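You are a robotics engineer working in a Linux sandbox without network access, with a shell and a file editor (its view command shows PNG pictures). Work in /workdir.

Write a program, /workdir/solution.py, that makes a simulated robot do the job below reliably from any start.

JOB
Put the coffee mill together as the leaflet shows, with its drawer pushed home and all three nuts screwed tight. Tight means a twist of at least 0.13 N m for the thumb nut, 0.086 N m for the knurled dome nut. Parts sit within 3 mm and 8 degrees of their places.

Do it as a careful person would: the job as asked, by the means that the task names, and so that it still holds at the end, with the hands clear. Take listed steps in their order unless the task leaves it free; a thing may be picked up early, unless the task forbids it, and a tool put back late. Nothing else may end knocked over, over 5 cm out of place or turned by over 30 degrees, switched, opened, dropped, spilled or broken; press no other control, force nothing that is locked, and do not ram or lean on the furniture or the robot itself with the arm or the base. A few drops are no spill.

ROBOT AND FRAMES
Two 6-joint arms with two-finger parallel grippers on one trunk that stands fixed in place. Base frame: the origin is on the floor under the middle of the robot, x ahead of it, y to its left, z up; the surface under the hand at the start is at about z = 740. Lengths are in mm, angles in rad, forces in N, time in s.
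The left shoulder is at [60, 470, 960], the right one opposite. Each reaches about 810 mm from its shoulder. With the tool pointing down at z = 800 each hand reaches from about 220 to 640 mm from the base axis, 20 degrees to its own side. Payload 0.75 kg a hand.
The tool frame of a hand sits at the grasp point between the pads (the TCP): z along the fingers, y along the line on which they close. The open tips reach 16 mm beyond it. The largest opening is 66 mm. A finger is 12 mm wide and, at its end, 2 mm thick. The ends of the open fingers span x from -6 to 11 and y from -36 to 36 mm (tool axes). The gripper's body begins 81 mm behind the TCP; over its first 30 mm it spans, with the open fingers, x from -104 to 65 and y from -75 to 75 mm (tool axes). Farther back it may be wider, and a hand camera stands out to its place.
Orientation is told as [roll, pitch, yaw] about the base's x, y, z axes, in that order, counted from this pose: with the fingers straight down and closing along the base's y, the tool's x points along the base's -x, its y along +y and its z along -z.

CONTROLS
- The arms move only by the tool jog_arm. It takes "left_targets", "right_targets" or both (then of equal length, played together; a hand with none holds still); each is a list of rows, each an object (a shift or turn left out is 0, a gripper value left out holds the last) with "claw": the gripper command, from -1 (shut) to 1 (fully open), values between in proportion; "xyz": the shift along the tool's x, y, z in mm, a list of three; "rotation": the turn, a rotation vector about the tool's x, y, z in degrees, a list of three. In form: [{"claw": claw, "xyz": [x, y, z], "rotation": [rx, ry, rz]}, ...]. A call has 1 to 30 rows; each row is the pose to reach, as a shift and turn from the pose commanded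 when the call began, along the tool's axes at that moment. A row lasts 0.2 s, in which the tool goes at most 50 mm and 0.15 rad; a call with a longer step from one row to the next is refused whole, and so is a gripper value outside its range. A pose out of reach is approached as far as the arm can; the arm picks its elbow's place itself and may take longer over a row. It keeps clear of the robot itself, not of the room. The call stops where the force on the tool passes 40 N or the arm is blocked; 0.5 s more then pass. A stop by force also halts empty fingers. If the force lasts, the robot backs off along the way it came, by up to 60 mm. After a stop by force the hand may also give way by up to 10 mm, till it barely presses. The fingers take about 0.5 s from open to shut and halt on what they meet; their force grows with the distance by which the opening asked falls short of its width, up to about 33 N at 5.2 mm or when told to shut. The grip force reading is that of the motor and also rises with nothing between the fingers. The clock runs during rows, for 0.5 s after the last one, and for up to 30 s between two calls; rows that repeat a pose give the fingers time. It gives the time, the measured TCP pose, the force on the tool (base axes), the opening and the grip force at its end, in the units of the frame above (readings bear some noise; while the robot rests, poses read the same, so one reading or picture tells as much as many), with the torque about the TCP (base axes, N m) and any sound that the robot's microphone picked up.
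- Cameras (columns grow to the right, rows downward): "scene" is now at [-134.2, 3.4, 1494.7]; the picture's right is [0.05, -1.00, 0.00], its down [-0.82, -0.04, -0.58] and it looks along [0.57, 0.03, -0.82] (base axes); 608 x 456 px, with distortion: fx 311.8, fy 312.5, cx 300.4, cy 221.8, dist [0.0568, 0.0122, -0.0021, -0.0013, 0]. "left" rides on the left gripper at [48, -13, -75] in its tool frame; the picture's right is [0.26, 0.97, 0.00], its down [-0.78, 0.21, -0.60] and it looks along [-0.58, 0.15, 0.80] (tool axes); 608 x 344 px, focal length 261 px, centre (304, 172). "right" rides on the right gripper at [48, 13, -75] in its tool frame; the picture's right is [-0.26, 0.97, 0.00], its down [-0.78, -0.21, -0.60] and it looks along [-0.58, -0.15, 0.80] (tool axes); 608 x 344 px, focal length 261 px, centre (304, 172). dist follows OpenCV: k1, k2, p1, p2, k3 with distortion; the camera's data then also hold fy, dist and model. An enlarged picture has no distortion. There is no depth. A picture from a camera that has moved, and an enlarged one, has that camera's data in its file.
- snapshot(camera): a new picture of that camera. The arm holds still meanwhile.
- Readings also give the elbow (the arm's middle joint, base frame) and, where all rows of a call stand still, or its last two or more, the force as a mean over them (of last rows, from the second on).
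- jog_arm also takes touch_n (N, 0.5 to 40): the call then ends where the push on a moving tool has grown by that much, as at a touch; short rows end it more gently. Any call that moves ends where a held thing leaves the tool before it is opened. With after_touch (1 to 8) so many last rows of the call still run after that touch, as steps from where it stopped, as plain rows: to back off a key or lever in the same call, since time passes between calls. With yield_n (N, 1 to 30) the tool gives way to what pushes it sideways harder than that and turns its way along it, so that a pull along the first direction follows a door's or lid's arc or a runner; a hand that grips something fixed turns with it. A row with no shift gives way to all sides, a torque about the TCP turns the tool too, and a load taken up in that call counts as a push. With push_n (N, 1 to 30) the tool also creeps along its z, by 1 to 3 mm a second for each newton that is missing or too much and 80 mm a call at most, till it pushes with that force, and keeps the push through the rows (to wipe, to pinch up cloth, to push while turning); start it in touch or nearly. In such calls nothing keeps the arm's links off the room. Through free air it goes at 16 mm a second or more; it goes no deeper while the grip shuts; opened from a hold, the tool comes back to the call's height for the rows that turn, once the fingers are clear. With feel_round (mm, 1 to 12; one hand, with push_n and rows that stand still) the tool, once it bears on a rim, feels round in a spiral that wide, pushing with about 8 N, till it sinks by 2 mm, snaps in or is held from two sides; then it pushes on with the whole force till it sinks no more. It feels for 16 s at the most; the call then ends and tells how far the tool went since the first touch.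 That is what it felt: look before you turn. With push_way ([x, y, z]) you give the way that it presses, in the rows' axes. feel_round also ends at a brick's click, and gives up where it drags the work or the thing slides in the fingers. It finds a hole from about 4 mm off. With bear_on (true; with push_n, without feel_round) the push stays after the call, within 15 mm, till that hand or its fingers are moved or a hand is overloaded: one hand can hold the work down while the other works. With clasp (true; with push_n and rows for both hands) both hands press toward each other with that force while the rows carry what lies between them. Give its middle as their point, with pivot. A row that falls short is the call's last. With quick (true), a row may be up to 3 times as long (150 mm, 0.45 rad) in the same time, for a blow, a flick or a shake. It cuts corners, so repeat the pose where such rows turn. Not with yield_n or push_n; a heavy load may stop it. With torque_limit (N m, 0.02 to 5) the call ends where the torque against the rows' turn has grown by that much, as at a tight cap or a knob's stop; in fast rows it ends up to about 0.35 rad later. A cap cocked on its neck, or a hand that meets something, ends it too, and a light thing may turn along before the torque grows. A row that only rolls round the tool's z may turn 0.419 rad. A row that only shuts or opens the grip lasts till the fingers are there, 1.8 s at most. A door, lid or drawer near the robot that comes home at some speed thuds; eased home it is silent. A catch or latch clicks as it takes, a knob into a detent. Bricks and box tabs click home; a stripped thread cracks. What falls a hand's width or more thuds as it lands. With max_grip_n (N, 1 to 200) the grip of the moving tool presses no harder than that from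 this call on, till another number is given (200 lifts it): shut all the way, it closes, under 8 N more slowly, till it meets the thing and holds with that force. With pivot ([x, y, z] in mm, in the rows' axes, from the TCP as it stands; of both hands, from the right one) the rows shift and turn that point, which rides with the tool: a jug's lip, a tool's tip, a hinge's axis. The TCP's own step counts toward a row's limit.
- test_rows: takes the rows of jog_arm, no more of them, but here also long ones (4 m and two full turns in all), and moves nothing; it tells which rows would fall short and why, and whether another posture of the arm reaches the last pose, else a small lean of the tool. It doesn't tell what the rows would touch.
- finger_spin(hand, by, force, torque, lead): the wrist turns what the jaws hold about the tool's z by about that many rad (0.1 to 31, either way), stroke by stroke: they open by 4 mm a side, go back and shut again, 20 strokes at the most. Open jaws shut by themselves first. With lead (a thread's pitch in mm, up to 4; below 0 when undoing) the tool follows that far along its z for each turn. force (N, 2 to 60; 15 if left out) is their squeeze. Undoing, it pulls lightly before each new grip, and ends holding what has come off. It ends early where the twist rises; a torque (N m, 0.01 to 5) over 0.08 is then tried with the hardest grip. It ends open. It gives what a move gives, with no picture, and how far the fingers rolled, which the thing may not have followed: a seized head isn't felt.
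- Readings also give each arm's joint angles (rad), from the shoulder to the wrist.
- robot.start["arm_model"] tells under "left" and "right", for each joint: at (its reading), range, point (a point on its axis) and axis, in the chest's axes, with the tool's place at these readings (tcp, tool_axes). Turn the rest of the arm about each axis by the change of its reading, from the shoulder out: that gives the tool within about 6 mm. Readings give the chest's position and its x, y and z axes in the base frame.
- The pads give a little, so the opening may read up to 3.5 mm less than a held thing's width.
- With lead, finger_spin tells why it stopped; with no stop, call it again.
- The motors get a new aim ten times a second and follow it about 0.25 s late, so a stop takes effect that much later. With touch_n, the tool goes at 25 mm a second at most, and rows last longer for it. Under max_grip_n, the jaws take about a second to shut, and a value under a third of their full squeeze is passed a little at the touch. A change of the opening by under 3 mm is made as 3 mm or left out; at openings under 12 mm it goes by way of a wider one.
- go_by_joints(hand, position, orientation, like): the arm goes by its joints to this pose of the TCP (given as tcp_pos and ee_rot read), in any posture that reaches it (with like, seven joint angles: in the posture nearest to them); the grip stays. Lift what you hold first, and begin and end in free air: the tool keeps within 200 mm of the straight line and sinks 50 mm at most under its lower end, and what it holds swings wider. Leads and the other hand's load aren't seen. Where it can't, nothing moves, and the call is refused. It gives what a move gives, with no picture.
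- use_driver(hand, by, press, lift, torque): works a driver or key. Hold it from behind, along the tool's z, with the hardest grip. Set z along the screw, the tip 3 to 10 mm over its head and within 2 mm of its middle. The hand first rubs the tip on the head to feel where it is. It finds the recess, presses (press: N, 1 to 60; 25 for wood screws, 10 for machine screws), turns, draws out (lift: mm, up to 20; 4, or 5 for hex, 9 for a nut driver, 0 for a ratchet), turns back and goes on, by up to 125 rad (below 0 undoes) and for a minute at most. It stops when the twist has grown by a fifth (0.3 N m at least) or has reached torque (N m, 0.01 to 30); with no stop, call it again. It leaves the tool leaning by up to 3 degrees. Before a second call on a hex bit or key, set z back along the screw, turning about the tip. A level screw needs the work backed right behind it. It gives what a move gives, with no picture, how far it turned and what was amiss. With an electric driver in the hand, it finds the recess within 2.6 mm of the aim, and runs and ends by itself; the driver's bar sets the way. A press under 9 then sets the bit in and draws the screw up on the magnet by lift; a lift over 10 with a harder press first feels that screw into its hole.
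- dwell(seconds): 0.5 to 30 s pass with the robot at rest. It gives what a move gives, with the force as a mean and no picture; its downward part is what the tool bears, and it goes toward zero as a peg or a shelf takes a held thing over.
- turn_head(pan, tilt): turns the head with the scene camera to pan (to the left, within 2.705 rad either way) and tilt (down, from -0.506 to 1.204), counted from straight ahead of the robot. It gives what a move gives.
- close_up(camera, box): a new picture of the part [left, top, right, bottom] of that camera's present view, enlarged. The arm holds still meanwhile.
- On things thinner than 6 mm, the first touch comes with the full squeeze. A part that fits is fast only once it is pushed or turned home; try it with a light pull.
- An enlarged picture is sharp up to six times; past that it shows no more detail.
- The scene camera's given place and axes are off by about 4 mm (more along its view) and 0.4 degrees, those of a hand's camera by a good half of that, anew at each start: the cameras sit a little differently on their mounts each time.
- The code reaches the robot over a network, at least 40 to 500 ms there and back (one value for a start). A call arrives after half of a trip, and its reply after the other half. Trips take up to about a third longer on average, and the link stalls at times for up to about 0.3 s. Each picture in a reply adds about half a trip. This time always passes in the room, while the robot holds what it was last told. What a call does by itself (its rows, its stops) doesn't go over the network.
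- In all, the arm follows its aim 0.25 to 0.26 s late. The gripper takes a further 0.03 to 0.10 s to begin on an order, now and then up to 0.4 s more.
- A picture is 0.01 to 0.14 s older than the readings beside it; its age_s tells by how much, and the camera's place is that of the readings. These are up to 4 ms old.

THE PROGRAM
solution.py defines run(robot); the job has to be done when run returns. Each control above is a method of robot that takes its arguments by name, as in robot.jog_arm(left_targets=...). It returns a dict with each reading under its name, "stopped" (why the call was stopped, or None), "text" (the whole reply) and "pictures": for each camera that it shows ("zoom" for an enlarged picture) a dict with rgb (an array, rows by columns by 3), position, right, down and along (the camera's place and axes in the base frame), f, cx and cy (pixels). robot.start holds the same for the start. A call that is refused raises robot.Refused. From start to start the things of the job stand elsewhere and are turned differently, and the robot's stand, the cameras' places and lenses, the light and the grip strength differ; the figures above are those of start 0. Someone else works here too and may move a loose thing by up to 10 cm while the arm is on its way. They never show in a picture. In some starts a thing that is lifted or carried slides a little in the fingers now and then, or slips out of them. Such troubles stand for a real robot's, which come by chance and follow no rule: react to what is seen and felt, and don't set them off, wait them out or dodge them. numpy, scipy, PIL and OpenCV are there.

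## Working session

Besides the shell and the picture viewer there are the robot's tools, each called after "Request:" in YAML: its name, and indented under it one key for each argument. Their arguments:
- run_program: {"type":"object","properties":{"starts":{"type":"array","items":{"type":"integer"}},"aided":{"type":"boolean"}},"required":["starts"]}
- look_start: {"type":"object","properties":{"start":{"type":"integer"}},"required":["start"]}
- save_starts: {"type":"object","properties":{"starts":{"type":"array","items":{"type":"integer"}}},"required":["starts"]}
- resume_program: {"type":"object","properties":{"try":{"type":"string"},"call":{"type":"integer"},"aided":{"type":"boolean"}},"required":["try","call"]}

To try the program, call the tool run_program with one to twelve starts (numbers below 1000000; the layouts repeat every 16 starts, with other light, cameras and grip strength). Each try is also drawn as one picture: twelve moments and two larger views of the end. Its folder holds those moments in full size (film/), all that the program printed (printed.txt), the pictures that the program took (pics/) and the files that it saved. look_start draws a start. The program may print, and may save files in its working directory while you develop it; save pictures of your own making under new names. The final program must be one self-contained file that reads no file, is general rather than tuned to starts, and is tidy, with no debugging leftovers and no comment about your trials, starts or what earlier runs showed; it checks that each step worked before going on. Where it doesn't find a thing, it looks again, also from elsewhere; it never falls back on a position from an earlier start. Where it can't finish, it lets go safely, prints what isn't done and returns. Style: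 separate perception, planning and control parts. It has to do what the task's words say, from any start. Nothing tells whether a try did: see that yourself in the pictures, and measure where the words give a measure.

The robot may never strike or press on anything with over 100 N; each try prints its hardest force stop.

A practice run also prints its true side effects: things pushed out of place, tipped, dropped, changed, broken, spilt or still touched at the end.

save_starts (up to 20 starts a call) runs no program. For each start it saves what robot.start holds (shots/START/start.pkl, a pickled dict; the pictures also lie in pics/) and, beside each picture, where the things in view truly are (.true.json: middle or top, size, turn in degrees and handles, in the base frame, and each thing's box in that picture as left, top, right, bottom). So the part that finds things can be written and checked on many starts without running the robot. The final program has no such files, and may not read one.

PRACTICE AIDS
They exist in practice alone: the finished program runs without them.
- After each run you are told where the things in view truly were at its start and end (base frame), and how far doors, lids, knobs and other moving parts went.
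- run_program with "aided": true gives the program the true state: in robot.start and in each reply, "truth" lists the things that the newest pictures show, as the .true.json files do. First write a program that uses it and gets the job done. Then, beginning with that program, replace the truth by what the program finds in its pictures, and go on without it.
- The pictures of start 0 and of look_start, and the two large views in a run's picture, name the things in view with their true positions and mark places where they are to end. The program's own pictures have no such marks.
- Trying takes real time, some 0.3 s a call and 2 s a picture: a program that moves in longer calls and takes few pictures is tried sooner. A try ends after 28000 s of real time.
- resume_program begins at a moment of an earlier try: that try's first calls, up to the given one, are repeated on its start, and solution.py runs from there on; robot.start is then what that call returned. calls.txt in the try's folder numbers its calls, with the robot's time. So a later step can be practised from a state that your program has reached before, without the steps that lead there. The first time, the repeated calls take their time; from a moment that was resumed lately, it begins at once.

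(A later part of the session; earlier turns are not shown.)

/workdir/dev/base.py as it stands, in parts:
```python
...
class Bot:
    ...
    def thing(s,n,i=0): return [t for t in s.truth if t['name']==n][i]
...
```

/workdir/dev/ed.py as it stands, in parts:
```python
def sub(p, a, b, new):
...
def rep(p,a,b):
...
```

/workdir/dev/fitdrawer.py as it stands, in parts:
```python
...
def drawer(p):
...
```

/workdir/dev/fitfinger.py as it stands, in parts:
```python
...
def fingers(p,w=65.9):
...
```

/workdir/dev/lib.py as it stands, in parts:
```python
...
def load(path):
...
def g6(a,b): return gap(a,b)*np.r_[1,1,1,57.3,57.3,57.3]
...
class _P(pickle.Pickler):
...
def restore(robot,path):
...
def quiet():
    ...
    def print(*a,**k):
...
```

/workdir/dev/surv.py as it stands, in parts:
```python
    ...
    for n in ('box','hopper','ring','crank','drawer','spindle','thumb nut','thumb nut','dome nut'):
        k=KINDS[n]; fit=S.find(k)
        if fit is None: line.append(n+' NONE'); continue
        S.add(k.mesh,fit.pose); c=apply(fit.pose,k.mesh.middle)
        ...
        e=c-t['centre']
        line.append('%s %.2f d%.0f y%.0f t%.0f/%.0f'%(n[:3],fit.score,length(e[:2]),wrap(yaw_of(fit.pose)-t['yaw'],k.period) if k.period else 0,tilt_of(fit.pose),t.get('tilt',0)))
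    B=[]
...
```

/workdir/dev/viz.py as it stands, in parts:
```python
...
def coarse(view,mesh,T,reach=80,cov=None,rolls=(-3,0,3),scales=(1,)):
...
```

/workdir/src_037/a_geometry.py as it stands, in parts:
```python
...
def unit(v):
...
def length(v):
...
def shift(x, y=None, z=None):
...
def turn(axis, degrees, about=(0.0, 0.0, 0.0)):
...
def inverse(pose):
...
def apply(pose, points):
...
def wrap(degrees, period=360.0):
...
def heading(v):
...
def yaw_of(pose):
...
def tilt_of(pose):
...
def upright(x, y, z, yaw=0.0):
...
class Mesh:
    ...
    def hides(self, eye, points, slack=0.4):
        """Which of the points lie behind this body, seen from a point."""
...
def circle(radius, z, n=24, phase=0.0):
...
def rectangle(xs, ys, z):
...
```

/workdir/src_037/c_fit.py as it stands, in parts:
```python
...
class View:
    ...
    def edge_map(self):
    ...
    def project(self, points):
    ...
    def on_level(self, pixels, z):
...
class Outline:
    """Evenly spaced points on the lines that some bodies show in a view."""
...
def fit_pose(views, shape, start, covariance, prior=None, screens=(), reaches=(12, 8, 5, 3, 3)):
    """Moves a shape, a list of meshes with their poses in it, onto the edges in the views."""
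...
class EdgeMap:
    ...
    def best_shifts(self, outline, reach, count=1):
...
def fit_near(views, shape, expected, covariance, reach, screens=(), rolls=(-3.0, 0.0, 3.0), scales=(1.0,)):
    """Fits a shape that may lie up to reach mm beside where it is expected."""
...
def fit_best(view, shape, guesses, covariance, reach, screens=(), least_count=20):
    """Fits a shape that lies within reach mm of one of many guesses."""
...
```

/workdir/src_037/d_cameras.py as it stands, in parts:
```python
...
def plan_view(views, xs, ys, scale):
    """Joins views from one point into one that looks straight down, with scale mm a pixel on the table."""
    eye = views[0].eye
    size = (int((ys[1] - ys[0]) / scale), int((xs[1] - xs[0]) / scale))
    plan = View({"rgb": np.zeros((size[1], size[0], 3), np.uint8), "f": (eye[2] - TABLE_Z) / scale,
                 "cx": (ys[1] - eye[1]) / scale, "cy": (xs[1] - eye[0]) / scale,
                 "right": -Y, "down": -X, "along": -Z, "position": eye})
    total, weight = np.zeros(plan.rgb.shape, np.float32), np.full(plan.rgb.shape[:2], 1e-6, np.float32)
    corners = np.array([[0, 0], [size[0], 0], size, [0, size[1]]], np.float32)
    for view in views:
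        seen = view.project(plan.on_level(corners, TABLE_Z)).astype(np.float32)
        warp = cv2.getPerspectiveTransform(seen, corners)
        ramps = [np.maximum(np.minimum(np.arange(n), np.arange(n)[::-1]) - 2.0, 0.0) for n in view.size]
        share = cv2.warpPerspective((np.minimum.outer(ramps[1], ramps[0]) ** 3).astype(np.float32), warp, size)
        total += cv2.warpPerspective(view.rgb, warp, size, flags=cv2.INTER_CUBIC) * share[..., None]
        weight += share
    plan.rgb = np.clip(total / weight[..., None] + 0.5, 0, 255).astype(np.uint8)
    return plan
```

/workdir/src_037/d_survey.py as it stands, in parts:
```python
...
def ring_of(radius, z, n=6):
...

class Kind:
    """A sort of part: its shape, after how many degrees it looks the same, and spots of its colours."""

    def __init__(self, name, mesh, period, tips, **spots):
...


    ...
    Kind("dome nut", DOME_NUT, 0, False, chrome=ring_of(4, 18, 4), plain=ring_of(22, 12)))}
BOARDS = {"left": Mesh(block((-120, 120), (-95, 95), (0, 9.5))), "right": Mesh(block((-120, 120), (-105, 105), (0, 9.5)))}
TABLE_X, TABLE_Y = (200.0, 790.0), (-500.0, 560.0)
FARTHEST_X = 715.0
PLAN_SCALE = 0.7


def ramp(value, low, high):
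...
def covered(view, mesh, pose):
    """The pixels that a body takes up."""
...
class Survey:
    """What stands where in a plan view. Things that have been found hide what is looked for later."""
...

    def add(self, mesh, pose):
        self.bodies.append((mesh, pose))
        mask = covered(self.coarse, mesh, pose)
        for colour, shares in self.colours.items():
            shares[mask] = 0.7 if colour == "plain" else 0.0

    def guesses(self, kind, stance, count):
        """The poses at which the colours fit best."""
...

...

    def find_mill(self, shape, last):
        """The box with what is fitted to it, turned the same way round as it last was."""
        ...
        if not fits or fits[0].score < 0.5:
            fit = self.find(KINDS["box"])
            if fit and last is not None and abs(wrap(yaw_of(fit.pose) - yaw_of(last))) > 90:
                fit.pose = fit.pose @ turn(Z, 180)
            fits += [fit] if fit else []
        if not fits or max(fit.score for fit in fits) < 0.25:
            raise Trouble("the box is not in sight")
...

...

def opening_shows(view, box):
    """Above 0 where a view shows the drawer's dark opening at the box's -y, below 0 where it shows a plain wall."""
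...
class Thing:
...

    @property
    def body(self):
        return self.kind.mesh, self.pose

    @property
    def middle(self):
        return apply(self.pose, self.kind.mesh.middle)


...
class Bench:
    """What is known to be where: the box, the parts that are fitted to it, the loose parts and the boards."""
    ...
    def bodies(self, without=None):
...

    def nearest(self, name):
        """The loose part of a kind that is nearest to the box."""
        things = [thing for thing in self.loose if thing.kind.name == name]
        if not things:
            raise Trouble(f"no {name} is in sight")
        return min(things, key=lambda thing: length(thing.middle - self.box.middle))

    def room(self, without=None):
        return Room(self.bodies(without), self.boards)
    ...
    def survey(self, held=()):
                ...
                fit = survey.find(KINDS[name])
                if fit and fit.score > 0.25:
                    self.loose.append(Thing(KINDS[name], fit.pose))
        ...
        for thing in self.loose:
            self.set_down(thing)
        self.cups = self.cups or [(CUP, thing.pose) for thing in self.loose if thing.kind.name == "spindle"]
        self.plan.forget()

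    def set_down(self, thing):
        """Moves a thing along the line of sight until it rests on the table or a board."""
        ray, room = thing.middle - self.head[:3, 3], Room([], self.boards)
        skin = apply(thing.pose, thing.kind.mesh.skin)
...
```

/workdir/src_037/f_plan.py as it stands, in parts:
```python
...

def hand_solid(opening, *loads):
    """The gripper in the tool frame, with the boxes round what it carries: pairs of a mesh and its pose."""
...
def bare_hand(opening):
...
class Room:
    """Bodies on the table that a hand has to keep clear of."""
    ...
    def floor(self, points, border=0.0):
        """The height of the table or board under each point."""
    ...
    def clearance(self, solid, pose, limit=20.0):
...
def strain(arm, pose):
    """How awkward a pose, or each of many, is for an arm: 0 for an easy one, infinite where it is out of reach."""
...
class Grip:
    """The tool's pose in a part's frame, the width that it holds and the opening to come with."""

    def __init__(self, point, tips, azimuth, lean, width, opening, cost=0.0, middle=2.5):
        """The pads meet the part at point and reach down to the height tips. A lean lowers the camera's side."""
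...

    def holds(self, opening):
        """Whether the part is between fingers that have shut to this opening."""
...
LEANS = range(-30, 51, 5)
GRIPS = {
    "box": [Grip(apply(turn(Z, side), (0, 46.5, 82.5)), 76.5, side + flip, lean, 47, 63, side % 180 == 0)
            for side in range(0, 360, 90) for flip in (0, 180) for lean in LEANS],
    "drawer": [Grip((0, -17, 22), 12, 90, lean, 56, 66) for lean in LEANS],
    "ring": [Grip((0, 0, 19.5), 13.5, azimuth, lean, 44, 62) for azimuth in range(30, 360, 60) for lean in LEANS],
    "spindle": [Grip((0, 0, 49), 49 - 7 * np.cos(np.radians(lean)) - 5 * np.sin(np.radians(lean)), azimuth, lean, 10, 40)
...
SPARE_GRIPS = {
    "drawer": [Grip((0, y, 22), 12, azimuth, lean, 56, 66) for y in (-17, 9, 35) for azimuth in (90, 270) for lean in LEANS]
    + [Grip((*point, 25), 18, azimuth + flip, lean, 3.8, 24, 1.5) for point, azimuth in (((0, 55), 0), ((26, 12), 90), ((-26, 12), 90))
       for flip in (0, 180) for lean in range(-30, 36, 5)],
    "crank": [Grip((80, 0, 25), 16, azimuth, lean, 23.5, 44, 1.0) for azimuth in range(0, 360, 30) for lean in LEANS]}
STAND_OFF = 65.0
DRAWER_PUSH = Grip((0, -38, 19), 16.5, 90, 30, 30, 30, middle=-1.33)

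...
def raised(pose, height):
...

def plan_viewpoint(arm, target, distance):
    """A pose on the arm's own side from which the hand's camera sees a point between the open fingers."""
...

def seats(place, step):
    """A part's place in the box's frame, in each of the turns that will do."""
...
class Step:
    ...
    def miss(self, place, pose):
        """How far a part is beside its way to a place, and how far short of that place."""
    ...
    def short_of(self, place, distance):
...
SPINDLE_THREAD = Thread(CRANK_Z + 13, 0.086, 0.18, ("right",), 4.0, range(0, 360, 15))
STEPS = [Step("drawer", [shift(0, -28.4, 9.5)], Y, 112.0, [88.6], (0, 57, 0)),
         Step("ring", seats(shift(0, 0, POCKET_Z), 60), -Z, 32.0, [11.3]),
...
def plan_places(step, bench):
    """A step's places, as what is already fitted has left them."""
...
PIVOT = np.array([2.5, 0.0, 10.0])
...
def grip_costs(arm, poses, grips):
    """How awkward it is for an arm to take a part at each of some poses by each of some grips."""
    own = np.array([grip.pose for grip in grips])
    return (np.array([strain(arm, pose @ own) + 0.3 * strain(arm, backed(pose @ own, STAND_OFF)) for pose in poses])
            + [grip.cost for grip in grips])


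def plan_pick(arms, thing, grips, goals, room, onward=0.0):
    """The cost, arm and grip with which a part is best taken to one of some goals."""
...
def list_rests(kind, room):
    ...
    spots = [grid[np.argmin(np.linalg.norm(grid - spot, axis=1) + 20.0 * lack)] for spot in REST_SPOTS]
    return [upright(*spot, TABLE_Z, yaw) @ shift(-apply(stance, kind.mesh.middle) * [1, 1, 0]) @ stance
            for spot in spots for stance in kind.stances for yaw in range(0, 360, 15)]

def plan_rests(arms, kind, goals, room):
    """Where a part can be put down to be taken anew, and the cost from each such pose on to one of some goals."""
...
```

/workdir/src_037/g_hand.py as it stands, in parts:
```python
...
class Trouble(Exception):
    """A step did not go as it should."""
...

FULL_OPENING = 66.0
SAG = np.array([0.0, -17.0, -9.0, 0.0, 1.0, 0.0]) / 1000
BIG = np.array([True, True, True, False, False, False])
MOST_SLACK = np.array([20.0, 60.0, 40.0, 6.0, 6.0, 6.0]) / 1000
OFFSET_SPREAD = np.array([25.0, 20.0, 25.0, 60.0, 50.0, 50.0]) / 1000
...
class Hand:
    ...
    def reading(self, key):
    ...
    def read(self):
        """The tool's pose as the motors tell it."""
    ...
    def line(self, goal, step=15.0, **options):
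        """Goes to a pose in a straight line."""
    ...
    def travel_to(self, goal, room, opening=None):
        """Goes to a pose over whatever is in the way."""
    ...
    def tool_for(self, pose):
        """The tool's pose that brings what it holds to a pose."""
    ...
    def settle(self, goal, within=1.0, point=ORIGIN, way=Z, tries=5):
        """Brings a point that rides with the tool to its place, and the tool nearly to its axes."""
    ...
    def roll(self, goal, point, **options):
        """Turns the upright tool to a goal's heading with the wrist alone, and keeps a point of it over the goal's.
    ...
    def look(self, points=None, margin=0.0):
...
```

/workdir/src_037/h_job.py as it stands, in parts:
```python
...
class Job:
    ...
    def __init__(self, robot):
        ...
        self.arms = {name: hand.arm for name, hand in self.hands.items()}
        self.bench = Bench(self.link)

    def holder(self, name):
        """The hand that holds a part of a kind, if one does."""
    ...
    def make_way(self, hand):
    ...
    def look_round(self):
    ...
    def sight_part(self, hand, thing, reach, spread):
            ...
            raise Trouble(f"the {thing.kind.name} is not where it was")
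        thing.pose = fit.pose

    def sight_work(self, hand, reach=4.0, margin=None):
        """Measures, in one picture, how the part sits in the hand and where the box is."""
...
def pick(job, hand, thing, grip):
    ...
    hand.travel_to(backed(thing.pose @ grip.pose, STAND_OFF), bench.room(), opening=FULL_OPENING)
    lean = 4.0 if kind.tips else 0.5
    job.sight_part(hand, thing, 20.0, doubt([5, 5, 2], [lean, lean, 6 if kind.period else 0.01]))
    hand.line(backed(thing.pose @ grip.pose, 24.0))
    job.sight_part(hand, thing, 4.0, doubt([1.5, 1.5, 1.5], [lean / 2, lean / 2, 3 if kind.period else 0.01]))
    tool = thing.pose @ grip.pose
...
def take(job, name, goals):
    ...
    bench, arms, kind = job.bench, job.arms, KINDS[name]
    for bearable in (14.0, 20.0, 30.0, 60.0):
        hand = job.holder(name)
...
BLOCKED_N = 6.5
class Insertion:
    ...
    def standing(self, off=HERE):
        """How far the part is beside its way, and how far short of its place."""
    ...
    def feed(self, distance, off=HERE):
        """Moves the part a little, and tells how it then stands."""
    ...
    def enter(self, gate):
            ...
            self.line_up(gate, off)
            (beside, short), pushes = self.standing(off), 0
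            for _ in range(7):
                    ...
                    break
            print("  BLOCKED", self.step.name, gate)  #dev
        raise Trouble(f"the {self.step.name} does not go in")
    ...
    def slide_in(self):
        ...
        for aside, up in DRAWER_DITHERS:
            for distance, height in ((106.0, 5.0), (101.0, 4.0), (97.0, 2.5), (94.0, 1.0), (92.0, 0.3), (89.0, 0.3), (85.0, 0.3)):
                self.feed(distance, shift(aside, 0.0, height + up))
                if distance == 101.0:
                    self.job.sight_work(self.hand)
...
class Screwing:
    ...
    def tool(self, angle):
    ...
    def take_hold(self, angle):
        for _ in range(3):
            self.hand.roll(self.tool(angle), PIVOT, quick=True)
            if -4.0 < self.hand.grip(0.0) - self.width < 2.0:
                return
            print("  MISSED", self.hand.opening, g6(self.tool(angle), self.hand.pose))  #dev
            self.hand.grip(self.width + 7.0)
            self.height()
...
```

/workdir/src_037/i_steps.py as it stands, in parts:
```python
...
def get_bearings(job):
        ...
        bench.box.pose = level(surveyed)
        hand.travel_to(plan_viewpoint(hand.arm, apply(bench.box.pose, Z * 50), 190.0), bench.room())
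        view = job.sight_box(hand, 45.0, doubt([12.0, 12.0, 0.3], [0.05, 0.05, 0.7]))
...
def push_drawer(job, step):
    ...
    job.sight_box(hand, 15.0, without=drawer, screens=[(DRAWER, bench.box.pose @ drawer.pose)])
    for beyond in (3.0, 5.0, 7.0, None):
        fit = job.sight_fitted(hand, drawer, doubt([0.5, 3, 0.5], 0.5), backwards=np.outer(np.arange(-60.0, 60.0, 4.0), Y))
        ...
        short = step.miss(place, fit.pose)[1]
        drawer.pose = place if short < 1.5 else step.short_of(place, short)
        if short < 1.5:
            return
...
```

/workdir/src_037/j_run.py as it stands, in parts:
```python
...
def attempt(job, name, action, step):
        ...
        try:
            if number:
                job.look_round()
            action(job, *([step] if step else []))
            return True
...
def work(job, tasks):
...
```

```bash
cd /workdir && cat > /tmp/e2.py <<'EOF'
exec(open('/workdir/dev/ed.py').read())
# --- screwing creep, drawer check, enter
rep('src/h_job.py','''            self.hand.roll(self.tool(angle), PIVOT, quick=True)
            if -4.0''','''            self.hand.roll(self.tool(angle), PIVOT, quick=True)
            if length(self.hand.miss(self.tool(angle), PIVOT)[:3]) > 3.0:
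                print("  crept", g6(self.tool(angle), self.hand.pose))  #dev
                self.hand.settle(self.tool(angle), 1.8, PIVOT, tries=3)
            if -4.0''')
rep('src/f_plan.py','shift(0, -28.4, 9.5)], Y, 112.0, [88.6]','shift(0, -29.0, 9.5)], Y, 111.4, [88.0]')
rep('src/h_job.py','((106.0, 5.0), (101.0, 4.0), (97.0, 2.5), (94.0, 1.0), (92.0, 0.3), (89.0, 0.3), (85.0, 0.3))',
    '((105.0, 5.0), (100.0, 4.0), (96.5, 2.5), (93.5, 1.0), (91.5, 0.3), (88.5, 0.3), (84.5, 0.3))')
rep('src/h_job.py','if distance == 101.0','if distance == 100.0')
rep('src/i_steps.py','''    for beyond in (3.0, 5.0, 7.0, None):''','''    for enough, beyond in ((1.0, 3.5), (1.5, 5.5), (2.0, 7.5), (2.5, None)):''')
rep('src/i_steps.py','''        drawer.pose = place if short < 1.5 else step.short_of(place, short)
        if short < 1.5:''','''        drawer.pose = place if short < enough else step.short_of(place, short)
        if short < enough:''')
sub('src/h_job.py','            (beside, short), pushes = self.standing(off), 0','            print("  BLOCKED", self.step.name',
'''            (beside, short), pushes, rim = self.standing(off), 0, -np.inf
            for _ in range(9):
                beside, short = self.feed(short if pushes or (beside > 1.4 and short > gate - 1) else short - 2.5, off)
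                if short < gate - 2.5:
                    self.place = self.place @ off if on_hex else self.place
                    return
                if self.hand.reading("wrist_force")[2] > BLOCKED_N:
                    pushes, rim = pushes + 1, short
                elif short < rim - 1.2:
                    pushes, rim = 0, -np.inf
                if pushes == 2 or (pushes and beside < 0.6):
                    break
''')

# --- stances
sub('src/d_survey.py','class Kind:','BOARDS = ',
'''def lying(mesh, degrees):
    """The pose in which a round part lies on z = 0, with its top towards x."""
    pose = turn(Y, degrees)
    return shift(0.0, 0.0, -apply(pose, mesh.corners)[:, 2].min()) @ pose


class Stance:
    """A way that a part rests: its pose, after how many degrees it looks the same, whether it may be tipped, and spots of its colours."""

    def __init__(self, period, tips, pose=HERE, **spots):
        self.period, self.tips, self.pose = period, tips, pose
        self.spots = [(colour, np.array(point, float)) for colour, points in spots.items() for point in points]

    def doubt(self, mm, lean, yaw):
        return doubt(mm, [*[lean if self.tips else 0.5] * 2, yaw if self.period else 0.01])


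class Kind:
    """A sort of part: its shape, its stances, and how far it may twist and slide between the fingers."""

    def __init__(self, name, mesh, *stances, twist=0.0, slide=12.0, least=0.33):
        self.name, self.mesh, self.shape, self.stances = name, mesh, [(mesh, HERE)], stances
        self.twist, self.slide, self.least = twist, slide, least

    def stance_at(self, pose):
        return self.stances[-1 if tilt_of(pose) > 50 else 0]

    def unrolled(self, pose):
        """The same pose, but with the x of a round part that lies pointing down."""
        return pose if self.stance_at(pose) is self.stances[0] else pose @ turn(Z, heading(-pose[2, :2]))


KINDS = {kind.name: kind for kind in (
    Kind("box", BOX, Stance(360, False, red=[[x, y, LID_Z] for x in (-64, 0, 64) for y in (-64, 0, 64) if x or y],
                            brass=[[STUD_XY, STUD_XY, 95], [-STUD_XY, -STUD_XY, 95]], steel=ring_of(11, POCKET_Z, 4))),
    Kind("hopper", HOPPER, Stance(180, True, brass=ring_of(38, 40, 8) + [[x, 0, 3] for x in (-75, -55, 55, 75)]), twist=3.0),
    Kind("ring", RING, Stance(60, True, steel=ring_of(19.5, 23, 12))),
    Kind("crank", CRANK, Stance(360, True, steel=[[0, 0, 8], [20, 0, 3], [35, 0, 3], [50, 0, 3]], red=[[80, 0, 18], [80, 0, 30]]),
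         twist=3.0),
    Kind("drawer", DRAWER, Stance(360, True, red=[[x, -35, 36] for x in (-24, -12, 0, 12, 24)], brass=[[0, -50, 24]],
                                  plain=[[x, y, 30] for x in (-26, 26) for y in (10, 50)])),
    Kind("spindle", SPINDLE, Stance(60, False, steel=ring_of(5, 24, 4) + [[0, 0, 33]], plain=ring_of(25, 24, 4)),
         Stance(360, True, lying(SPINDLE, 96.7), steel=[[0, -7, 19], [0, 7, 19], *([0, 0, z] for z in (19, 30, 45, 60, 75, 90))],
                plain=[[0, y, z] for y in (-18, 18) for z in (50, 80)]), twist=3.0, slide=36.0),
    Kind("thumb nut", THUMB_NUT, Stance(0, False, brass=ring_of(6.5, 15) + [[0, 0, 5], [0, 0, 10]], plain=ring_of(24, 8)),
         Stance(180, False, lying(THUMB_NUT, 90), brass=[[0, y, z] for y in (-5, 5) for z in (4, 12)],
                plain=[[0, -24, 8], [0, 24, 8], [0, 0, -18], [0, 0, 34]])),
    Kind("dome nut", DOME_NUT, Stance(0, False, chrome=ring_of(4, 18, 4), plain=ring_of(22, 12)),
         Stance(360, False, lying(DOME_NUT, 90), chrome=[[-8, y, z] for y in (-3, 3) for z in (7, 13)],
                plain=[[0, -24, 10], [0, 24, 10], [0, 0, -15], [0, 0, 36]]), least=0.18))}
''')
sub('src/d_survey.py','    def guesses(self, kind, stance, count):','    def find_mill',
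'''    def guesses(self, kind, stance, level):
        """The poses at which the colours fit best."""
        maps = {colour: cv2.GaussianBlur(shares, (0, 0), 1.25) for colour, shares in self.colours.items()}
        size = (int((FARTHEST_X - TABLE_X[0]) / self.GRID), int((TABLE_Y[1] - TABLE_Y[0]) / self.GRID))
        cells = np.array([[0, 0], [100, 0], [0, 100]], np.float32)
        period, peaks = max(stance.period, 1.0), []
        for yaw in np.arange(0.0, period, 10.0):
            first = upright(TABLE_X[0], TABLE_Y[0], level, yaw) @ stance.pose
            own, plain = [], []
            for colour, point in stance.spots:
                pixels = self.coarse.project(apply(first, point) + np.c_[cells, np.zeros(3)] * self.GRID)
                warp = cv2.getAffineTransform(cells, pixels.astype(np.float32))
                shares = cv2.warpAffine(maps[colour], warp, size, flags=cv2.INTER_LINEAR | cv2.WARP_INVERSE_MAP)
                (plain if colour == "plain" else own).append(shares)
            match = np.mean(own, axis=0) * (0.3 + 0.7 * np.mean(plain, axis=0) if plain else 1.0)
            for row, column in zip(*np.nonzero((match >= cv2.dilate(match, np.ones((9, 9)))) & (match > 0.25))):
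                peaks.append((match[row, column], yaw, shift(column * self.GRID, row * self.GRID, 0.0) @ first))
        kept = []
        for match, yaw, pose in sorted(peaks, key=lambda peak: -peak[0]):
            middle = apply(pose, kind.mesh.middle)
            if all(length(middle - apply(other, kind.mesh.middle)) > 20 or abs(wrap(yaw - its, period)) > 25 for _, its, other in kept):
                kept.append((match, yaw, pose))
                if len(kept) == (12 if period == 360 else 8):
                    break
        return [(match, pose) for match, _, pose in kept]

    def slid(self, kind, pose, reach):
        """How well the outline matches at its best shift within reach mm, and the pose there."""
        middle = apply(pose, kind.mesh.middle)
        outline = Outline(self.plan, [(kind.mesh, pose)], self.bodies, 6.0, 150)
        match, offset = self.plan.edge_map.best_shifts(outline, reach / PLAN_SCALE)[0]
        there = self.plan.on_level(self.plan.project(middle) + offset, middle[2])
        return match * min(len(outline) / 20, 1.0), shift(there - middle) @ pose

    def refined(self, kind, stance, pose):
        """Turns and tips a guess for as long as its outline matches better."""
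        match, pose = self.slid(kind, pose, 8 + kind.mesh.radius / 3)
        for degrees in (10.0, 10.0, 5.0, 5.0, 2.5):
            middle = apply(pose, kind.mesh.middle)
            ways = [*([Z, -Z] if stance.period else []), *(circle(1, 0, 8) if stance.tips else [])]
            tried = [self.slid(kind, turn(way, degrees, middle) @ pose, 8 + kind.mesh.radius / 6) for way in ways]
            match, pose = max([(match, pose), *tried], key=lambda one: one[0])
        return match, pose

    def find(self, kind, level=(TABLE_Z + BOARD_Z) / 2):
        """The best fit of a kind of part that rests at about a height. Its score is 0 where there is none."""
        fits = [(0.0, Fit(HERE))]
        for stance in kind.stances:
            starts = [(colours, *self.refined(kind, stance, guess)) for colours, guess in self.guesses(kind, stance, level)]
            for colours, _, pose in sorted(starts, key=lambda start: -start[1] - 0.2 * start[0])[:4]:
                spread = stance.doubt([8, 8, 6 if kind.mesh is BOX else 1], 4.0, 6.0)
                fit = fit_pose([self.plan], kind.shape, pose, spread, screens=self.bodies, reaches=(12, 8, 6, 4, 3, 3))
                fit.pose = kind.unrolled(fit.pose)
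                fits.append((fit.score + 0.3 * colours - (0.0 if stance is kind.stances[0] else 0.12), fit))
        return max(fits, key=lambda fit: fit[0])[1]

''')
rep('src/d_survey.py','''            fit = self.find(KINDS["box"])
            if fit and last is not None and abs(wrap(yaw_of(fit.pose) - yaw_of(last))) > 90:
                fit.pose = fit.pose @ turn(Z, 180)
            fits += [fit] if fit else []
        if not fits or max''','''            fits.append(self.find(KINDS["box"], TABLE_Z))
            if last is not None and abs(wrap(yaw_of(fits[-1].pose) - yaw_of(last))) > 90:
                fits[-1].pose = fits[-1].pose @ turn(Z, 180)
        if max''')
rep('src/d_survey.py','if fit and fit.score > 0.25:','if fit.score > 0.25:')
rep('src/d_survey.py','''            self.set_down(thing)
        self.cups = self.cups or [(CUP, thing.pose) for thing in self.loose if thing.kind.name == "spindle"]''',
'''            self.set_down(thing, self.plan.eye)
        self.cups = self.cups or [(CUP, thing.pose) for thing in self.loose if thing.kind.name == "spindle" and tilt_of(thing.pose) < 50]''')
rep('src/d_survey.py','''    def set_down(self, thing):
        """Moves a thing along the line of sight until it rests on the table or a board."""
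        ray, room = thing.middle - self.head[:3, 3], Room([], self.boards)''','''    def scan(self, view, kind, spot):
        """The best fit of a kind of part round a spot in a hand's view. The spot is on the table or on the box's lid."""
        view.rgb = np.where(covered(view, *view.screens[0])[..., None], np.median(view.rgb, axis=(0, 1)), view.rgb).astype(np.uint8)
        survey = Survey(plan_view([view], spot[0] + SCAN, spot[1] + SCAN, PLAN_SCALE))
        if spot[2] > BOARD_Z:
            survey.add(*self.box.body, beneath=True)
        for body in self.bodies()[1 if spot[2] > BOARD_Z else 0:]:
            survey.add(*body)
        return survey.find(kind, spot[2])

    def set_down(self, thing, eye):
        """Moves a thing along the line of sight until it rests on the table or a board."""
        ray, room = thing.middle - eye, Room([], self.boards)''')
rep('src/d_survey.py','''    def add(self, mesh, pose):
        self.bodies.append((mesh, pose))
        mask = covered(self.coarse, mesh, pose)
        for colour, shares in self.colours.items():
            shares[mask] = 0.7 if colour == "plain" else 0.0
''','''    def add(self, mesh, pose, beneath=False):
        """Takes a body's colours out of the search. Of one that may be beneath what is looked for, only the wood's."""
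        self.bodies.append((mesh, pose))
        mask = covered(self.coarse, mesh, pose)
        for colour in ("red", "plain") if beneath else self.colours:
            self.colours[colour][mask] = 0.7 if colour == "plain" else 0.0
''')
rep('src/d_survey.py','PLAN_SCALE = 0.7\n','PLAN_SCALE = 0.7\nSCAN = np.array([-170.0, 170.0])\n')
sub('src/d_survey.py','    def nearest(self, name):','    def room(',
'''    def nearest(self, name):
        """The loose part of a kind that is nearest to the box, if there is one."""
        things = [thing for thing in self.loose if thing.kind.name == name]
        return min(things, key=lambda thing: length(thing.middle - self.box.middle), default=None)

''')
rep('src/d_survey.py','''    @property
    def middle(self):
        return apply(self.pose, self.kind.mesh.middle)
''','''    @property
    def middle(self):
        return apply(self.pose, self.kind.mesh.middle)

    @property
    def stance(self):
        return self.kind.stance_at(self.pose)
''')
sub('src/d_cameras.py','    corners = np.array([[0, 0], [size[0], 0]',None,
'''    corners = (np.array([[2, 2], [3, 2], [3, 3], [2, 3]]) * size / 5).astype(np.float32)
    for view in views:
        seen = view.project(plan.on_level(corners, TABLE_Z)).astype(np.float32)
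        warp = cv2.getPerspectiveTransform(seen, corners)
        ramps = [np.maximum(np.minimum(np.arange(n), np.arange(n)[::-1]) - 2.0, 0.0) for n in view.size]
        share = cv2.warpPerspective((np.minimum.outer(ramps[1], ramps[0]) ** 3).astype(np.float32), warp, size)
        total += cv2.warpPerspective(view.rgb, warp, size, flags=cv2.INTER_CUBIC) * share[..., None]
        weight += share
    plan.rgb = np.clip(total / weight[..., None] + 0.5, 0, 255).astype(np.uint8)
    plan.rgb[weight < 0.5] = np.median(views[0].rgb, axis=(0, 1))
    return plan
''')

# --- grips
sub('src/f_plan.py','    def __init__(self, point, tips, azimuth','    def holds(',
'''    def __init__(self, point, tips, azimuth, lean, width, opening, cost=0.0, middle=2.5, rest=HERE):
        """With the part resting so, the pads meet it at point and reach down to the height tips. A lean lowers the camera's side."""
        angle, spot = np.radians(lean), apply(rest, point)
        beyond = (spot[2] - tips - 5 * abs(np.sin(angle))) / np.cos(angle)
        self.pose = inverse(rest) @ shift(spot) @ turn(Z, azimuth) @ turn(Y, -lean) @ TOOL_DOWN @ shift(-middle, 0.0, beyond - 16.0)
        self.point, self.width, self.opening, self.up = point, width, opening, rest[2, :3]
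        self.cost = cost + (lean / 25) ** 2

''')
rep('src/f_plan.py','''STAND_OFF = 65.0
''','''for name, point, width, azimuths in (("spindle", (0, 0, 49), 10, [180]), ("thumb nut", (0, 0, 8), 19.5, [180]),
                                     ("dome nut", (0, 0, 7.5), 21.5, [180])):
    rest = KINDS[name].stances[1].pose
    GRIPS[name] += [Grip(point, 2.5, 180, lean, width, width + 22, 1.0 - (lean / 25) ** 2 + (50 - lean) / 5, rest=rest) for lean in (45, 50)]
    SPARE_GRIPS[name] = [Grip(point, 2.5, azimuth, lean, width, width + 22, rest=rest) for azimuth in (0, 180) for lean in LEANS]
STAND_OFF = 65.0
''')
rep('src/f_plan.py','''for name, point, width, azimuths in (("spindle", (0, 0, 49), 10, [180]), ("thumb nut", (0, 0, 8), 19.5, [180]),
                                     ("dome nut", (0, 0, 7.5), 21.5, [180])):
    rest = KINDS[name].stances[1].pose
    GRIPS[name] += [Grip(point, 2.5, 180, lean, width, width + 22, 1.0 - (lean / 25) ** 2 + (50 - lean) / 5, rest=rest) for lean in (45, 50)]
    SPARE_GRIPS[name] = [Grip(point, 2.5, azimuth, lean, width, width + 22, rest=rest) for azimuth in (0, 180) for lean in LEANS]
''','''

def add_lying_grips(name, height, width):
    """A round part that has fallen over is taken from its top end at a slant, so that the hand can stand it up."""
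    def grip(azimuth, lean):
        return Grip((0, 0, height), 2.5, azimuth, lean, width, width + 22, rest=KINDS[name].stances[1].pose)

    GRIPS[name] += [grip(180, 45), grip(180, 50)]
    SPARE_GRIPS[name] = [grip(azimuth, lean) for azimuth in (0, 180) for lean in LEANS]


add_lying_grips("spindle", 49, 10)
add_lying_grips("thumb nut", 8, 19.5)
add_lying_grips("dome nut", 7.5, 21.5)
''')
sub('src/f_plan.py','def plan_viewpoint','def seats',
'''EYE = np.array([48.0, 0.0, -75.0])


def plan_viewpoint(arms, spot, distance, room, screens=()):
    """The arm and pose from which a hand's camera sees, between the open fingers, round a spot that screens may hide."""
    def cost(choice):
        name, aside, lean = choice
        pose = pose_for(*choice)
        if strain(arms[name], pose) > 50 or room.clearance(bare_hand(FULL_OPENING), pose, 30.0) < 30.0:
            return np.inf
        hidden = np.zeros(len(around), bool)
        for mesh, place in screens:
            hidden |= mesh.hides(apply(inverse(place) @ pose, EYE), apply(inverse(place), around))
        return strain(arms[name], pose) + abs(lean) / 20 + abs(aside) / 60 + 20.0 * hidden.mean()

    def pose_for(name, aside, lean):
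        facing = turn(Z, heading(spot - arms[name].shoulder) + aside)
        return shift(spot) @ facing @ turn(Y, -lean) @ TOOL_DOWN @ shift(distance * 0.5, 0, -distance)

    around = spot + np.concatenate([circle(10.0, 0.0, 4), circle(25.0, 0.0, 8), circle(50.0, 0.0, 12)])
    best = min(product(arms, range(-120, 121, 30), range(-20, 50, 10)), key=cost)
    return best[0], pose_for(*best)


def plan_search(bench, guess):
    """The spots round which a part is looked for: where the head has seen it, behind the mill, on its lid, and all over the table."""
    middle, height = bench.box.middle, (TABLE_Z + BOARD_Z) / 2
    behind = middle + unit((middle - bench.head[:3, 3]) * [1, 1, 0]) * 110.0
    spots = [*([guess.middle] if guess else []), behind, *product((540.0, 320.0), (-290.0, 0.0, 290.0))]
    return [*(np.r_[spot[:2], height] for spot in spots), np.r_[middle[:2], TABLE_Z + LID_Z]]


''')
rep('src/f_plan.py','''            + [grip.cost for grip in grips])
''','''            + [grip.cost for grip in grips] + np.where(np.array(poses)[:, 2, :3] @ ups.T > 0.64, 0.0, np.inf))
''')
rep('src/f_plan.py','''    own = np.array([grip.pose for grip in grips])
''','''    own, ups = np.array([grip.pose for grip in grips]), np.array([grip.up for grip in grips])
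''')
rep('src/f_plan.py','''    return [upright(*spot, TABLE_Z, yaw) @ shift(-apply(stance, kind.mesh.middle) * [1, 1, 0]) @ stance
            for spot in spots for stance in kind.stances for yaw in range(0, 360, 15)]''',
'''    return [upright(*spot, TABLE_Z, yaw) @ shift(-apply(stance.pose, kind.mesh.middle) * [1, 1, 0]) @ stance.pose
            for spot in spots for stance in kind.stances[1 if kind.mesh is SPINDLE else 0:] for yaw in range(0, 360, 15)]''')
rep('src/g_hand.py','FULL_OPENING = 66.0\n','')
rep('src/f_plan.py','def hand_solid(','FULL_OPENING = 66.0\n\n\ndef hand_solid(')
rep('src/i_steps.py','plan_viewpoint(hand.arm, apply(bench.box.pose, Z * 50), 190.0)','plan_viewpoint({hand.name: hand.arm}, apply(bench.box.pose, Z * 50), 190.0, bench.room())[1]')

# --- job
rep('src/h_job.py','''        self.bench = Bench(self.link)
''','''        self.bench, self.wary = Bench(self.link), False
''')
rep('src/h_job.py','''        thing.pose = fit.pose

    def sight_work''','''        thing.pose = thing.kind.unrolled(fit.pose)

    def look_at(self, spot, screens=()):
        """Brings a hand's camera over a spot, and gives that hand."""
        name, pose = plan_viewpoint(self.arms, spot, 210.0, self.bench.room(), screens)
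        self.make_way(self.hands[name])
        self.hands[name].travel_to(pose, self.bench.room(), opening=FULL_OPENING)
        return self.hands[name]

    def search(self, kind):
        """Looks for a loose part with the hands' cameras, from one place after another, and tells whether it was found."""
        bench, guess = self.bench, self.bench.nearest(kind.name)
        bench.loose = [thing for thing in bench.loose if thing is not guess]
        for spot in plan_search(bench, guess):
            hand = self.look_at(spot, bench.bodies())
            fit = bench.scan(hand.look(spot + rectangle(SCAN, SCAN, 0.0)), kind, spot)
            print("  SCAN", hand.name, np.round(spot), round(fit.score, 2), np.round(apply(fit.pose, kind.mesh.middle)), round(tilt_of(fit.pose)))  #dev
            if fit.score > 0.2:
                view = hand.look(apply(fit.pose, kind.mesh.corners), 15.0)
                fit = fit_stances(view, kind, fit.pose, bench.bodies())
                print("  CLOSE", round(fit.score, 2), fit.count, np.round(apply(fit.pose, kind.mesh.middle)), round(tilt_of(fit.pose)))  #dev
                if fit.score > kind.least + 0.05:
                    bench.loose.append(Thing(kind, fit.pose))
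                    if spot[2] < BOARD_Z:
                        bench.set_down(bench.loose[-1], view.eye)
                    return True
        return False

    def sight_work''')
rep('src/d_survey.py','def opening_shows','''def fit_stances(view, kind, pose, screens):
    """Fits a part that has been seen at about a pose. A nut's stance and heading are easily mistaken, so all are tried."""
    middle, height = apply(pose, kind.mesh.middle), apply(pose, kind.mesh.corners)[:, 2].min()
    if "nut" not in kind.name:
        return fit_near([view], kind.shape, pose, kind.stance_at(pose).doubt([5, 5, 2], 4.0, 6.0), 10.0, screens)
    fits = []
    for stance in kind.stances:
        centred = shift(-apply(stance.pose, kind.mesh.middle) * [1, 1, 0]) @ stance.pose
        guesses = [upright(*middle[:2], height, yaw) @ centred for yaw in range(0, max(stance.period, 1), 15)]
        fits.append(fit_best(view, kind.shape, guesses, stance.doubt([5, 5, 4], 4.0, 8.0), 10.0, screens))
    return max(fits, key=lambda fit: fit.score)


def opening_shows''')
rep('src/h_job.py','''    lean = 4.0 if kind.tips else 0.5
    job.sight_part(hand, thing, 20.0, doubt([5, 5, 2], [lean, lean, 6 if kind.period else 0.01]))
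''','''    job.sight_part(hand, thing, 20.0, thing.stance.doubt([5, 5, 2], 4.0, 6.0))
''')
rep('src/h_job.py','doubt([1.5, 1.5, 1.5], [lean / 2, lean / 2, 3 if kind.period else 0.01])','thing.stance.doubt(1.5, 2.0, 3.0)')
rep('src/h_job.py','''    for bearable in (14.0''','''    if not job.holder(name) and (job.wary or not bench.nearest(name)) and not job.search(kind):
        raise Trouble(f"no {name} is in sight")
    for bearable in (14.0''')
rep('src/j_run.py','''            if number:
                job.look_round()
''','''            job.wary = number > 0
            if job.wary:
                job.look_round()
''')
EOF
python3 /tmp/e2.py && sed -i 's/fit=S.find(k)/fit=S.find(k,TABLE_Z) if n=="box" else S.find(k)/; s/if fit is None/if fit.score==0/; s/k.period/k.stances[0].period/g' dev/surv.py && python3 dev/surv.py runs/008_start{0,1,2,3,4,5,6,7,8,9,10,11}
```

```text
t0 box 0.74 d5 y-180 t0/0|hop 0.72 d6 y-0 t0/0|rin 0.63 d7 y-0 t18/18|cra 0.75 d6 y0 t0/0|dra 0.72 d5 y0 t12/12|spi 0.57 d6 y9 t0/0|thu 0.76 d6 y0 t0/0|thu 0.74 d6 y0 t0/0|dom 0.63 d7 y0 t0/0|0.60|0.60 7s
t1 box 0.68 d12 y-1 t1/0|hop 0.71 d13 y-0 t0/0|rin 0.74 d12 y0 t1/0|cra 0.69 d13 y-0 t1/0|dra 0.75 d12 y-1 t1/0|spi 0.59 d13 y19 t0/0|thu 0.77 d13 y0 t0/0|thu 0.75 d13 y0 t0/0|dom 0.61 d15 y0 t0/0|0.44|0.49 7s
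t2 box 0.69 d9 y-0 t0/0|hop 0.54 d4 y-0 t1/0|rin 0.63 d8 y-0 t1/0|cra 0.69 d7 y0 t2/0|dra 0.61 d10 y-1 t1/0|spi 0.58 d11 y9 t0/0|thu 0.73 d3 y0 t0/0|thu 0.69 d5 y0 t0/0|dom 0.50 d5 y0 t0/0|0.50|0.54 6s
t3 box 0.66 d7 y180 t0/0|hop 0.69 d7 y0 t0/0|rin 0.72 d8 y0 t0/0|cra 0.57 d7 y0 t10/9|dra 0.67 d8 y1 t11/11|spi 0.55 d9 y12 t0/0|thu 0.71 d7 y0 t0/0|thu 0.64 d11 y0 t0/0|dom 0.64 d7 y0 t0/0|0.60|0.55 7s
t4 box 0.71 d1 y-0 t0/0|hop 0.68 d5 y-1 t0/0|rin 0.72 d7 y-1 t1/0|cra 0.61 d5 y-1 t2/0|dra 0.69 d6 y0 t11/11|spi 0.54 d10 y8 t0/0|thu 0.72 d6 y0 t0/0|thu 0.73 d6 y0 t0/0|dom 0.55 d4 y0 t0/0|0.63|0.63 6s
t5 box 0.72 d5 y1 t0/0|hop 0.69 d5 y0 t7/7|rin 0.78 d6 y1 t1/0|cra 0.62 d9 y-0 t2/0|dra 0.69 d5 y1 t10/10|spi 0.63 d6 y-22 t0/0|thu 0.75 d5 y0 t0/0|thu 0.73 d6 y0 t0/0|dom 0.56 d7 y0 t0/0|0.53|0.67 6s
t6 box 0.72 d12 y1 t0/0|hop 0.66 d18 y-0 t1/0|rin 0.71 d18 y0 t1/0|cra 0.69 d17 y0 t1/0|dra 0.69 d15 y-0 t1/0|spi 0.57 d19 y23 t0/0|thu 0.76 d18 y0 t0/0|thu 0.73 d19 y0 t0/0|dom 0.47 d10 y0 t0/0|0.55|0.59 6s
t7 box 0.67 d2 y0 t0/0|hop 0.61 d11 y-0 t1/0|rin 0.70 d11 y-0 t1/0|cra 0.71 d10 y1 t2/0|dra 0.74 d8 y-1 t1/0|spi 0.59 d12 y14 t0/0|thu 0.78 d11 y0 t0/0|thu 0.77 d12 y0 t0/0|dom 0.64 d12 y0 t0/0|0.58|0.66 6s
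t8 box 0.69 d4 y-0 t0/0|hop 0.66 d4 y0 t0/0|rin 0.73 d2 y0 t0/0|cra 0.65 d5 y-1 t12/13|dra 0.70 d1 y-0 t0/0|spi 0.59 d3 y12 t0/0|thu 0.74 d4 y0 t0/0|thu 0.73 d5 y0 t0/0|dom 0.66 d6 y0 t0/0|0.65|0.63 6s
t9 box 0.69 d12 y180 t0/0|hop 0.62 d19 y-0 t1/0|rin 0.71 d17 y-0 t1/0|cra 0.63 d19 y-0 t3/0|dra 0.71 d15 y-0 t1/0|spi 0.61 d19 y17 t0/0|thu 0.78 d20 y0 t0/0|thu 0.76 d21 y0 t0/0|dom 0.63 d12 y0 t0/0|0.70|0.56 6s
10 box 0.73 d7 y-0 t1/0|hop 0.69 d10 y0 t1/0|rin 0.60 d12 y1 t15/17|cra 0.72 d10 y1 t0/0|dra 0.69 d9 y0 t1/0|spi 0.59 d11 y-16 t0/0|thu 0.73 d10 y0 t0/0|thu 0.71 d10 y0 t0/0|dom 0.48 d19 y0 t0/0|0.51|0.48 6s
11 box 0.71 d1 y0 t0/0|hop 0.69 d3 y-0 t0/0|rin 0.71 d5 y-0 t21/21|cra 0.72 d2 y-1 t12/12|dra 0.68 d4 y0 t12/12|spi 0.58 d7 y18 t0/0|thu 0.75 d5 y0 t0/0|thu 0.76 d5 y0 t0/0|dom 0.55 d5 y0 t0/0|0.61|0.61 6s
```

```bash
cd /workdir && cat > dev/drops.py <<'EOF'
exec(open('/workdir/dev/lib.py').read()); exec(open('/workdir/dev/x.py').read()); quiet()
CHANCE={'drawer':0.25,'ring':0.4,'spindle':0.8,'hopper':0.35,'thumb nut':0.5,'crank':0.4,'dome nut':0.7}
_pick=pick; SEEN=set(); RNG=[None]
def pick(job,hand,thing,grip):
    start=thing.pose; _pick(job,hand,thing,grip)
    rng=RNG[0]; name=thing.kind.name; key=(name,len(job.bench.fitted))
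    if key in SEEN: return
    SEEN.add(key)
    if rng.random()>CHANCE[name]: return
    box=job.bench.box.pose[:3,3]; here=hand.carried; way=(box-here[:3,3])*[1,1,0]
    left=rng.uniform(95+thing.kind.mesh.radius*0.6,max(length(way),200))
    mode=rng.choice(['plain','behind','tilt']) if 'nut' in name else 'plain'
    goal=shift(way-unit(way)*left)@here
    if mode=='behind': goal=shift(np.r_[box[0]+rng.uniform(92,120),box[1]+rng.uniform(-50,40),here[2,3]]-here[:3,3])@here
    goal=raised(goal,rng.uniform(0,70) if mode=='plain' else 110 if mode=='behind' else 25)
    tool=hand.tool_for(goal)
    if mode=='tilt': tool=tool@turn(Y,rng.uniform(35,50)*np.sign(-tool[2,0]+0.5),hand.load.pose[:3,3])
    print('DROP',name,mode,np.round(goal[:3,3]),'strain',strain(hand.arm,tool))
    if strain(hand.arm,tool)<np.inf: hand.travel_to(tool,job.bench.room())
    hand.grip(hand.opening+8); hand.grip(0.0)
    hand.line(raised(hand.pose,5))
def run(robot):
    RNG[0]=np.random.default_rng(int(abs(robot.start['left_tcp_pos'][0]*1000+robot.start['right_tcp_pos'][1]*77+robot.start['pictures']['scene']['rgb'].sum())))
    job=Job(robot)
    undone=work(job,[t for t in TASKS if not t[0].startswith(('tighten','turn the','see that'))])
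    print("Not done: "+", ".join(undone) if undone else "The coffee mill is laid together")
EOF
cat > dev/lyingplan.py <<'EOF'
exec(open('/workdir/dev/lib.py').read()); LOG['on']=False
st=pickle.load(open('shots/0/start.pkl','rb'))
class R: start=st; Refused=Exception
for name,tag,si in (('spindle','t04',2),('thumb nut','t06',4),('dome nut','t11',7)):
    job=restore(R,'runs/037_start20/%s.pkl'%tag); bench=job.bench; kind=KINDS[name]
    bench.loose=[t for t in bench.loose if t.kind is not kind]
    goals=[bench.box.pose@p for p in plan_places(STEPS[si],bench)]
    room=bench.room(); t0=time.time(); rests,onward=plan_rests(job.arms,kind,goals,room); print(name,'rests',time.time()-t0,np.round(np.sort(onward)[:5],1))
    for xy in ((640,200),(540,230),(450,60),(420,-80),(560,-100)):
        out=[]
        for yaw in range(0,360,45):
            th=Thing(kind,upright(*xy,room.floor(np.array([[*xy,0.]]))[0],yaw)@shift(-apply(kind.stances[1].pose,kind.mesh.middle)*[1,1,0])@kind.stances[1].pose)
            a=plan_pick(job.arms,th,GRIPS[name],goals,room); b=plan_pick(job.arms,th,GRIPS[name]+SPARE_GRIPS[name],rests,room,onward)
            out.append('%.0f%s/%.0f'%(min(a[0],999),(a[1] or '-')[0],min(b[0],999)))
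        print('  ',xy,*out,'%.0fs'%(time.time()-t0))
EOF
python3 dev/lyingplan.py
```

```text
spindle rests 3.9819018840789795 [13.8 13.8 14.  14.  14. ]
   (640, 200) 999-/999 999-/999 999-/999 999-/999 999-/999 999-/999 999-/28 999-/999 4s
   (540, 230) 999-/14 999-/15 4l/15 999-/14 5l/14 4l/15 999-/15 999-/15 5s
   (450, 60) 999-/16 9l/16 4l/15 999-/15 999-/15 999-/16 8r/15 999-/15 5s
   (420, -80) 999-/16 999-/20 999-/999 999-/18 999-/17 999-/21 999-/999 5r/16 7s
   (560, -100) 999-/18 999-/17 999-/21 999-/999 7r/16 999-/17 999-/19 999-/999 8s
thumb nut rests 10.899476051330566 [13.2 13.2 13.2 13.2 13.2]
   (640, 200) 999-/999 999-/999 16l/26 999-/999 999-/999 999-/999 999-/31 999-/999 11s
   (540, 230) 999-/17 999-/17 6l/17 999-/17 999-/17 6l/17 999-/17 999-/17 13s
   (450, 60) 999-/19 13l/18 6l/17 999-/17 999-/18 999-/18 8r/17 999-/18 14s
   (420, -80) 999-/18 999-/21 999-/999 999-/26 999-/27 999-/30 999-/999 5r/16 16s
   (560, -100) 999-/19 999-/18 999-/20 999-/999 4r/16 999-/17 5r/17 999-/999 17s
dome nut rests 10.376610279083252 [11. 11. 11. 11. 11.]
   (640, 200) 999-/999 999-/999 999-/999 999-/999 999-/999 999-/999 999-/31 999-/999 11s
   (540, 230) 999-/18 999-/18 7l/17 999-/18 9l/18 7l/17 999-/18 999-/18 13s
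   (450, 60) 999-/19 12l/19 7l/17 999-/18 999-/19 999-/19 7r/16 999-/19 15s
   (420, -80) 999-/18 999-/999 999-/999 999-/23 999-/22 999-/999 999-/999 7r/16 17s
   (560, -100) 999-/21 999-/20 999-/22 999-/999 6r/18 999-/19 7r/16 999-/999 18s
```

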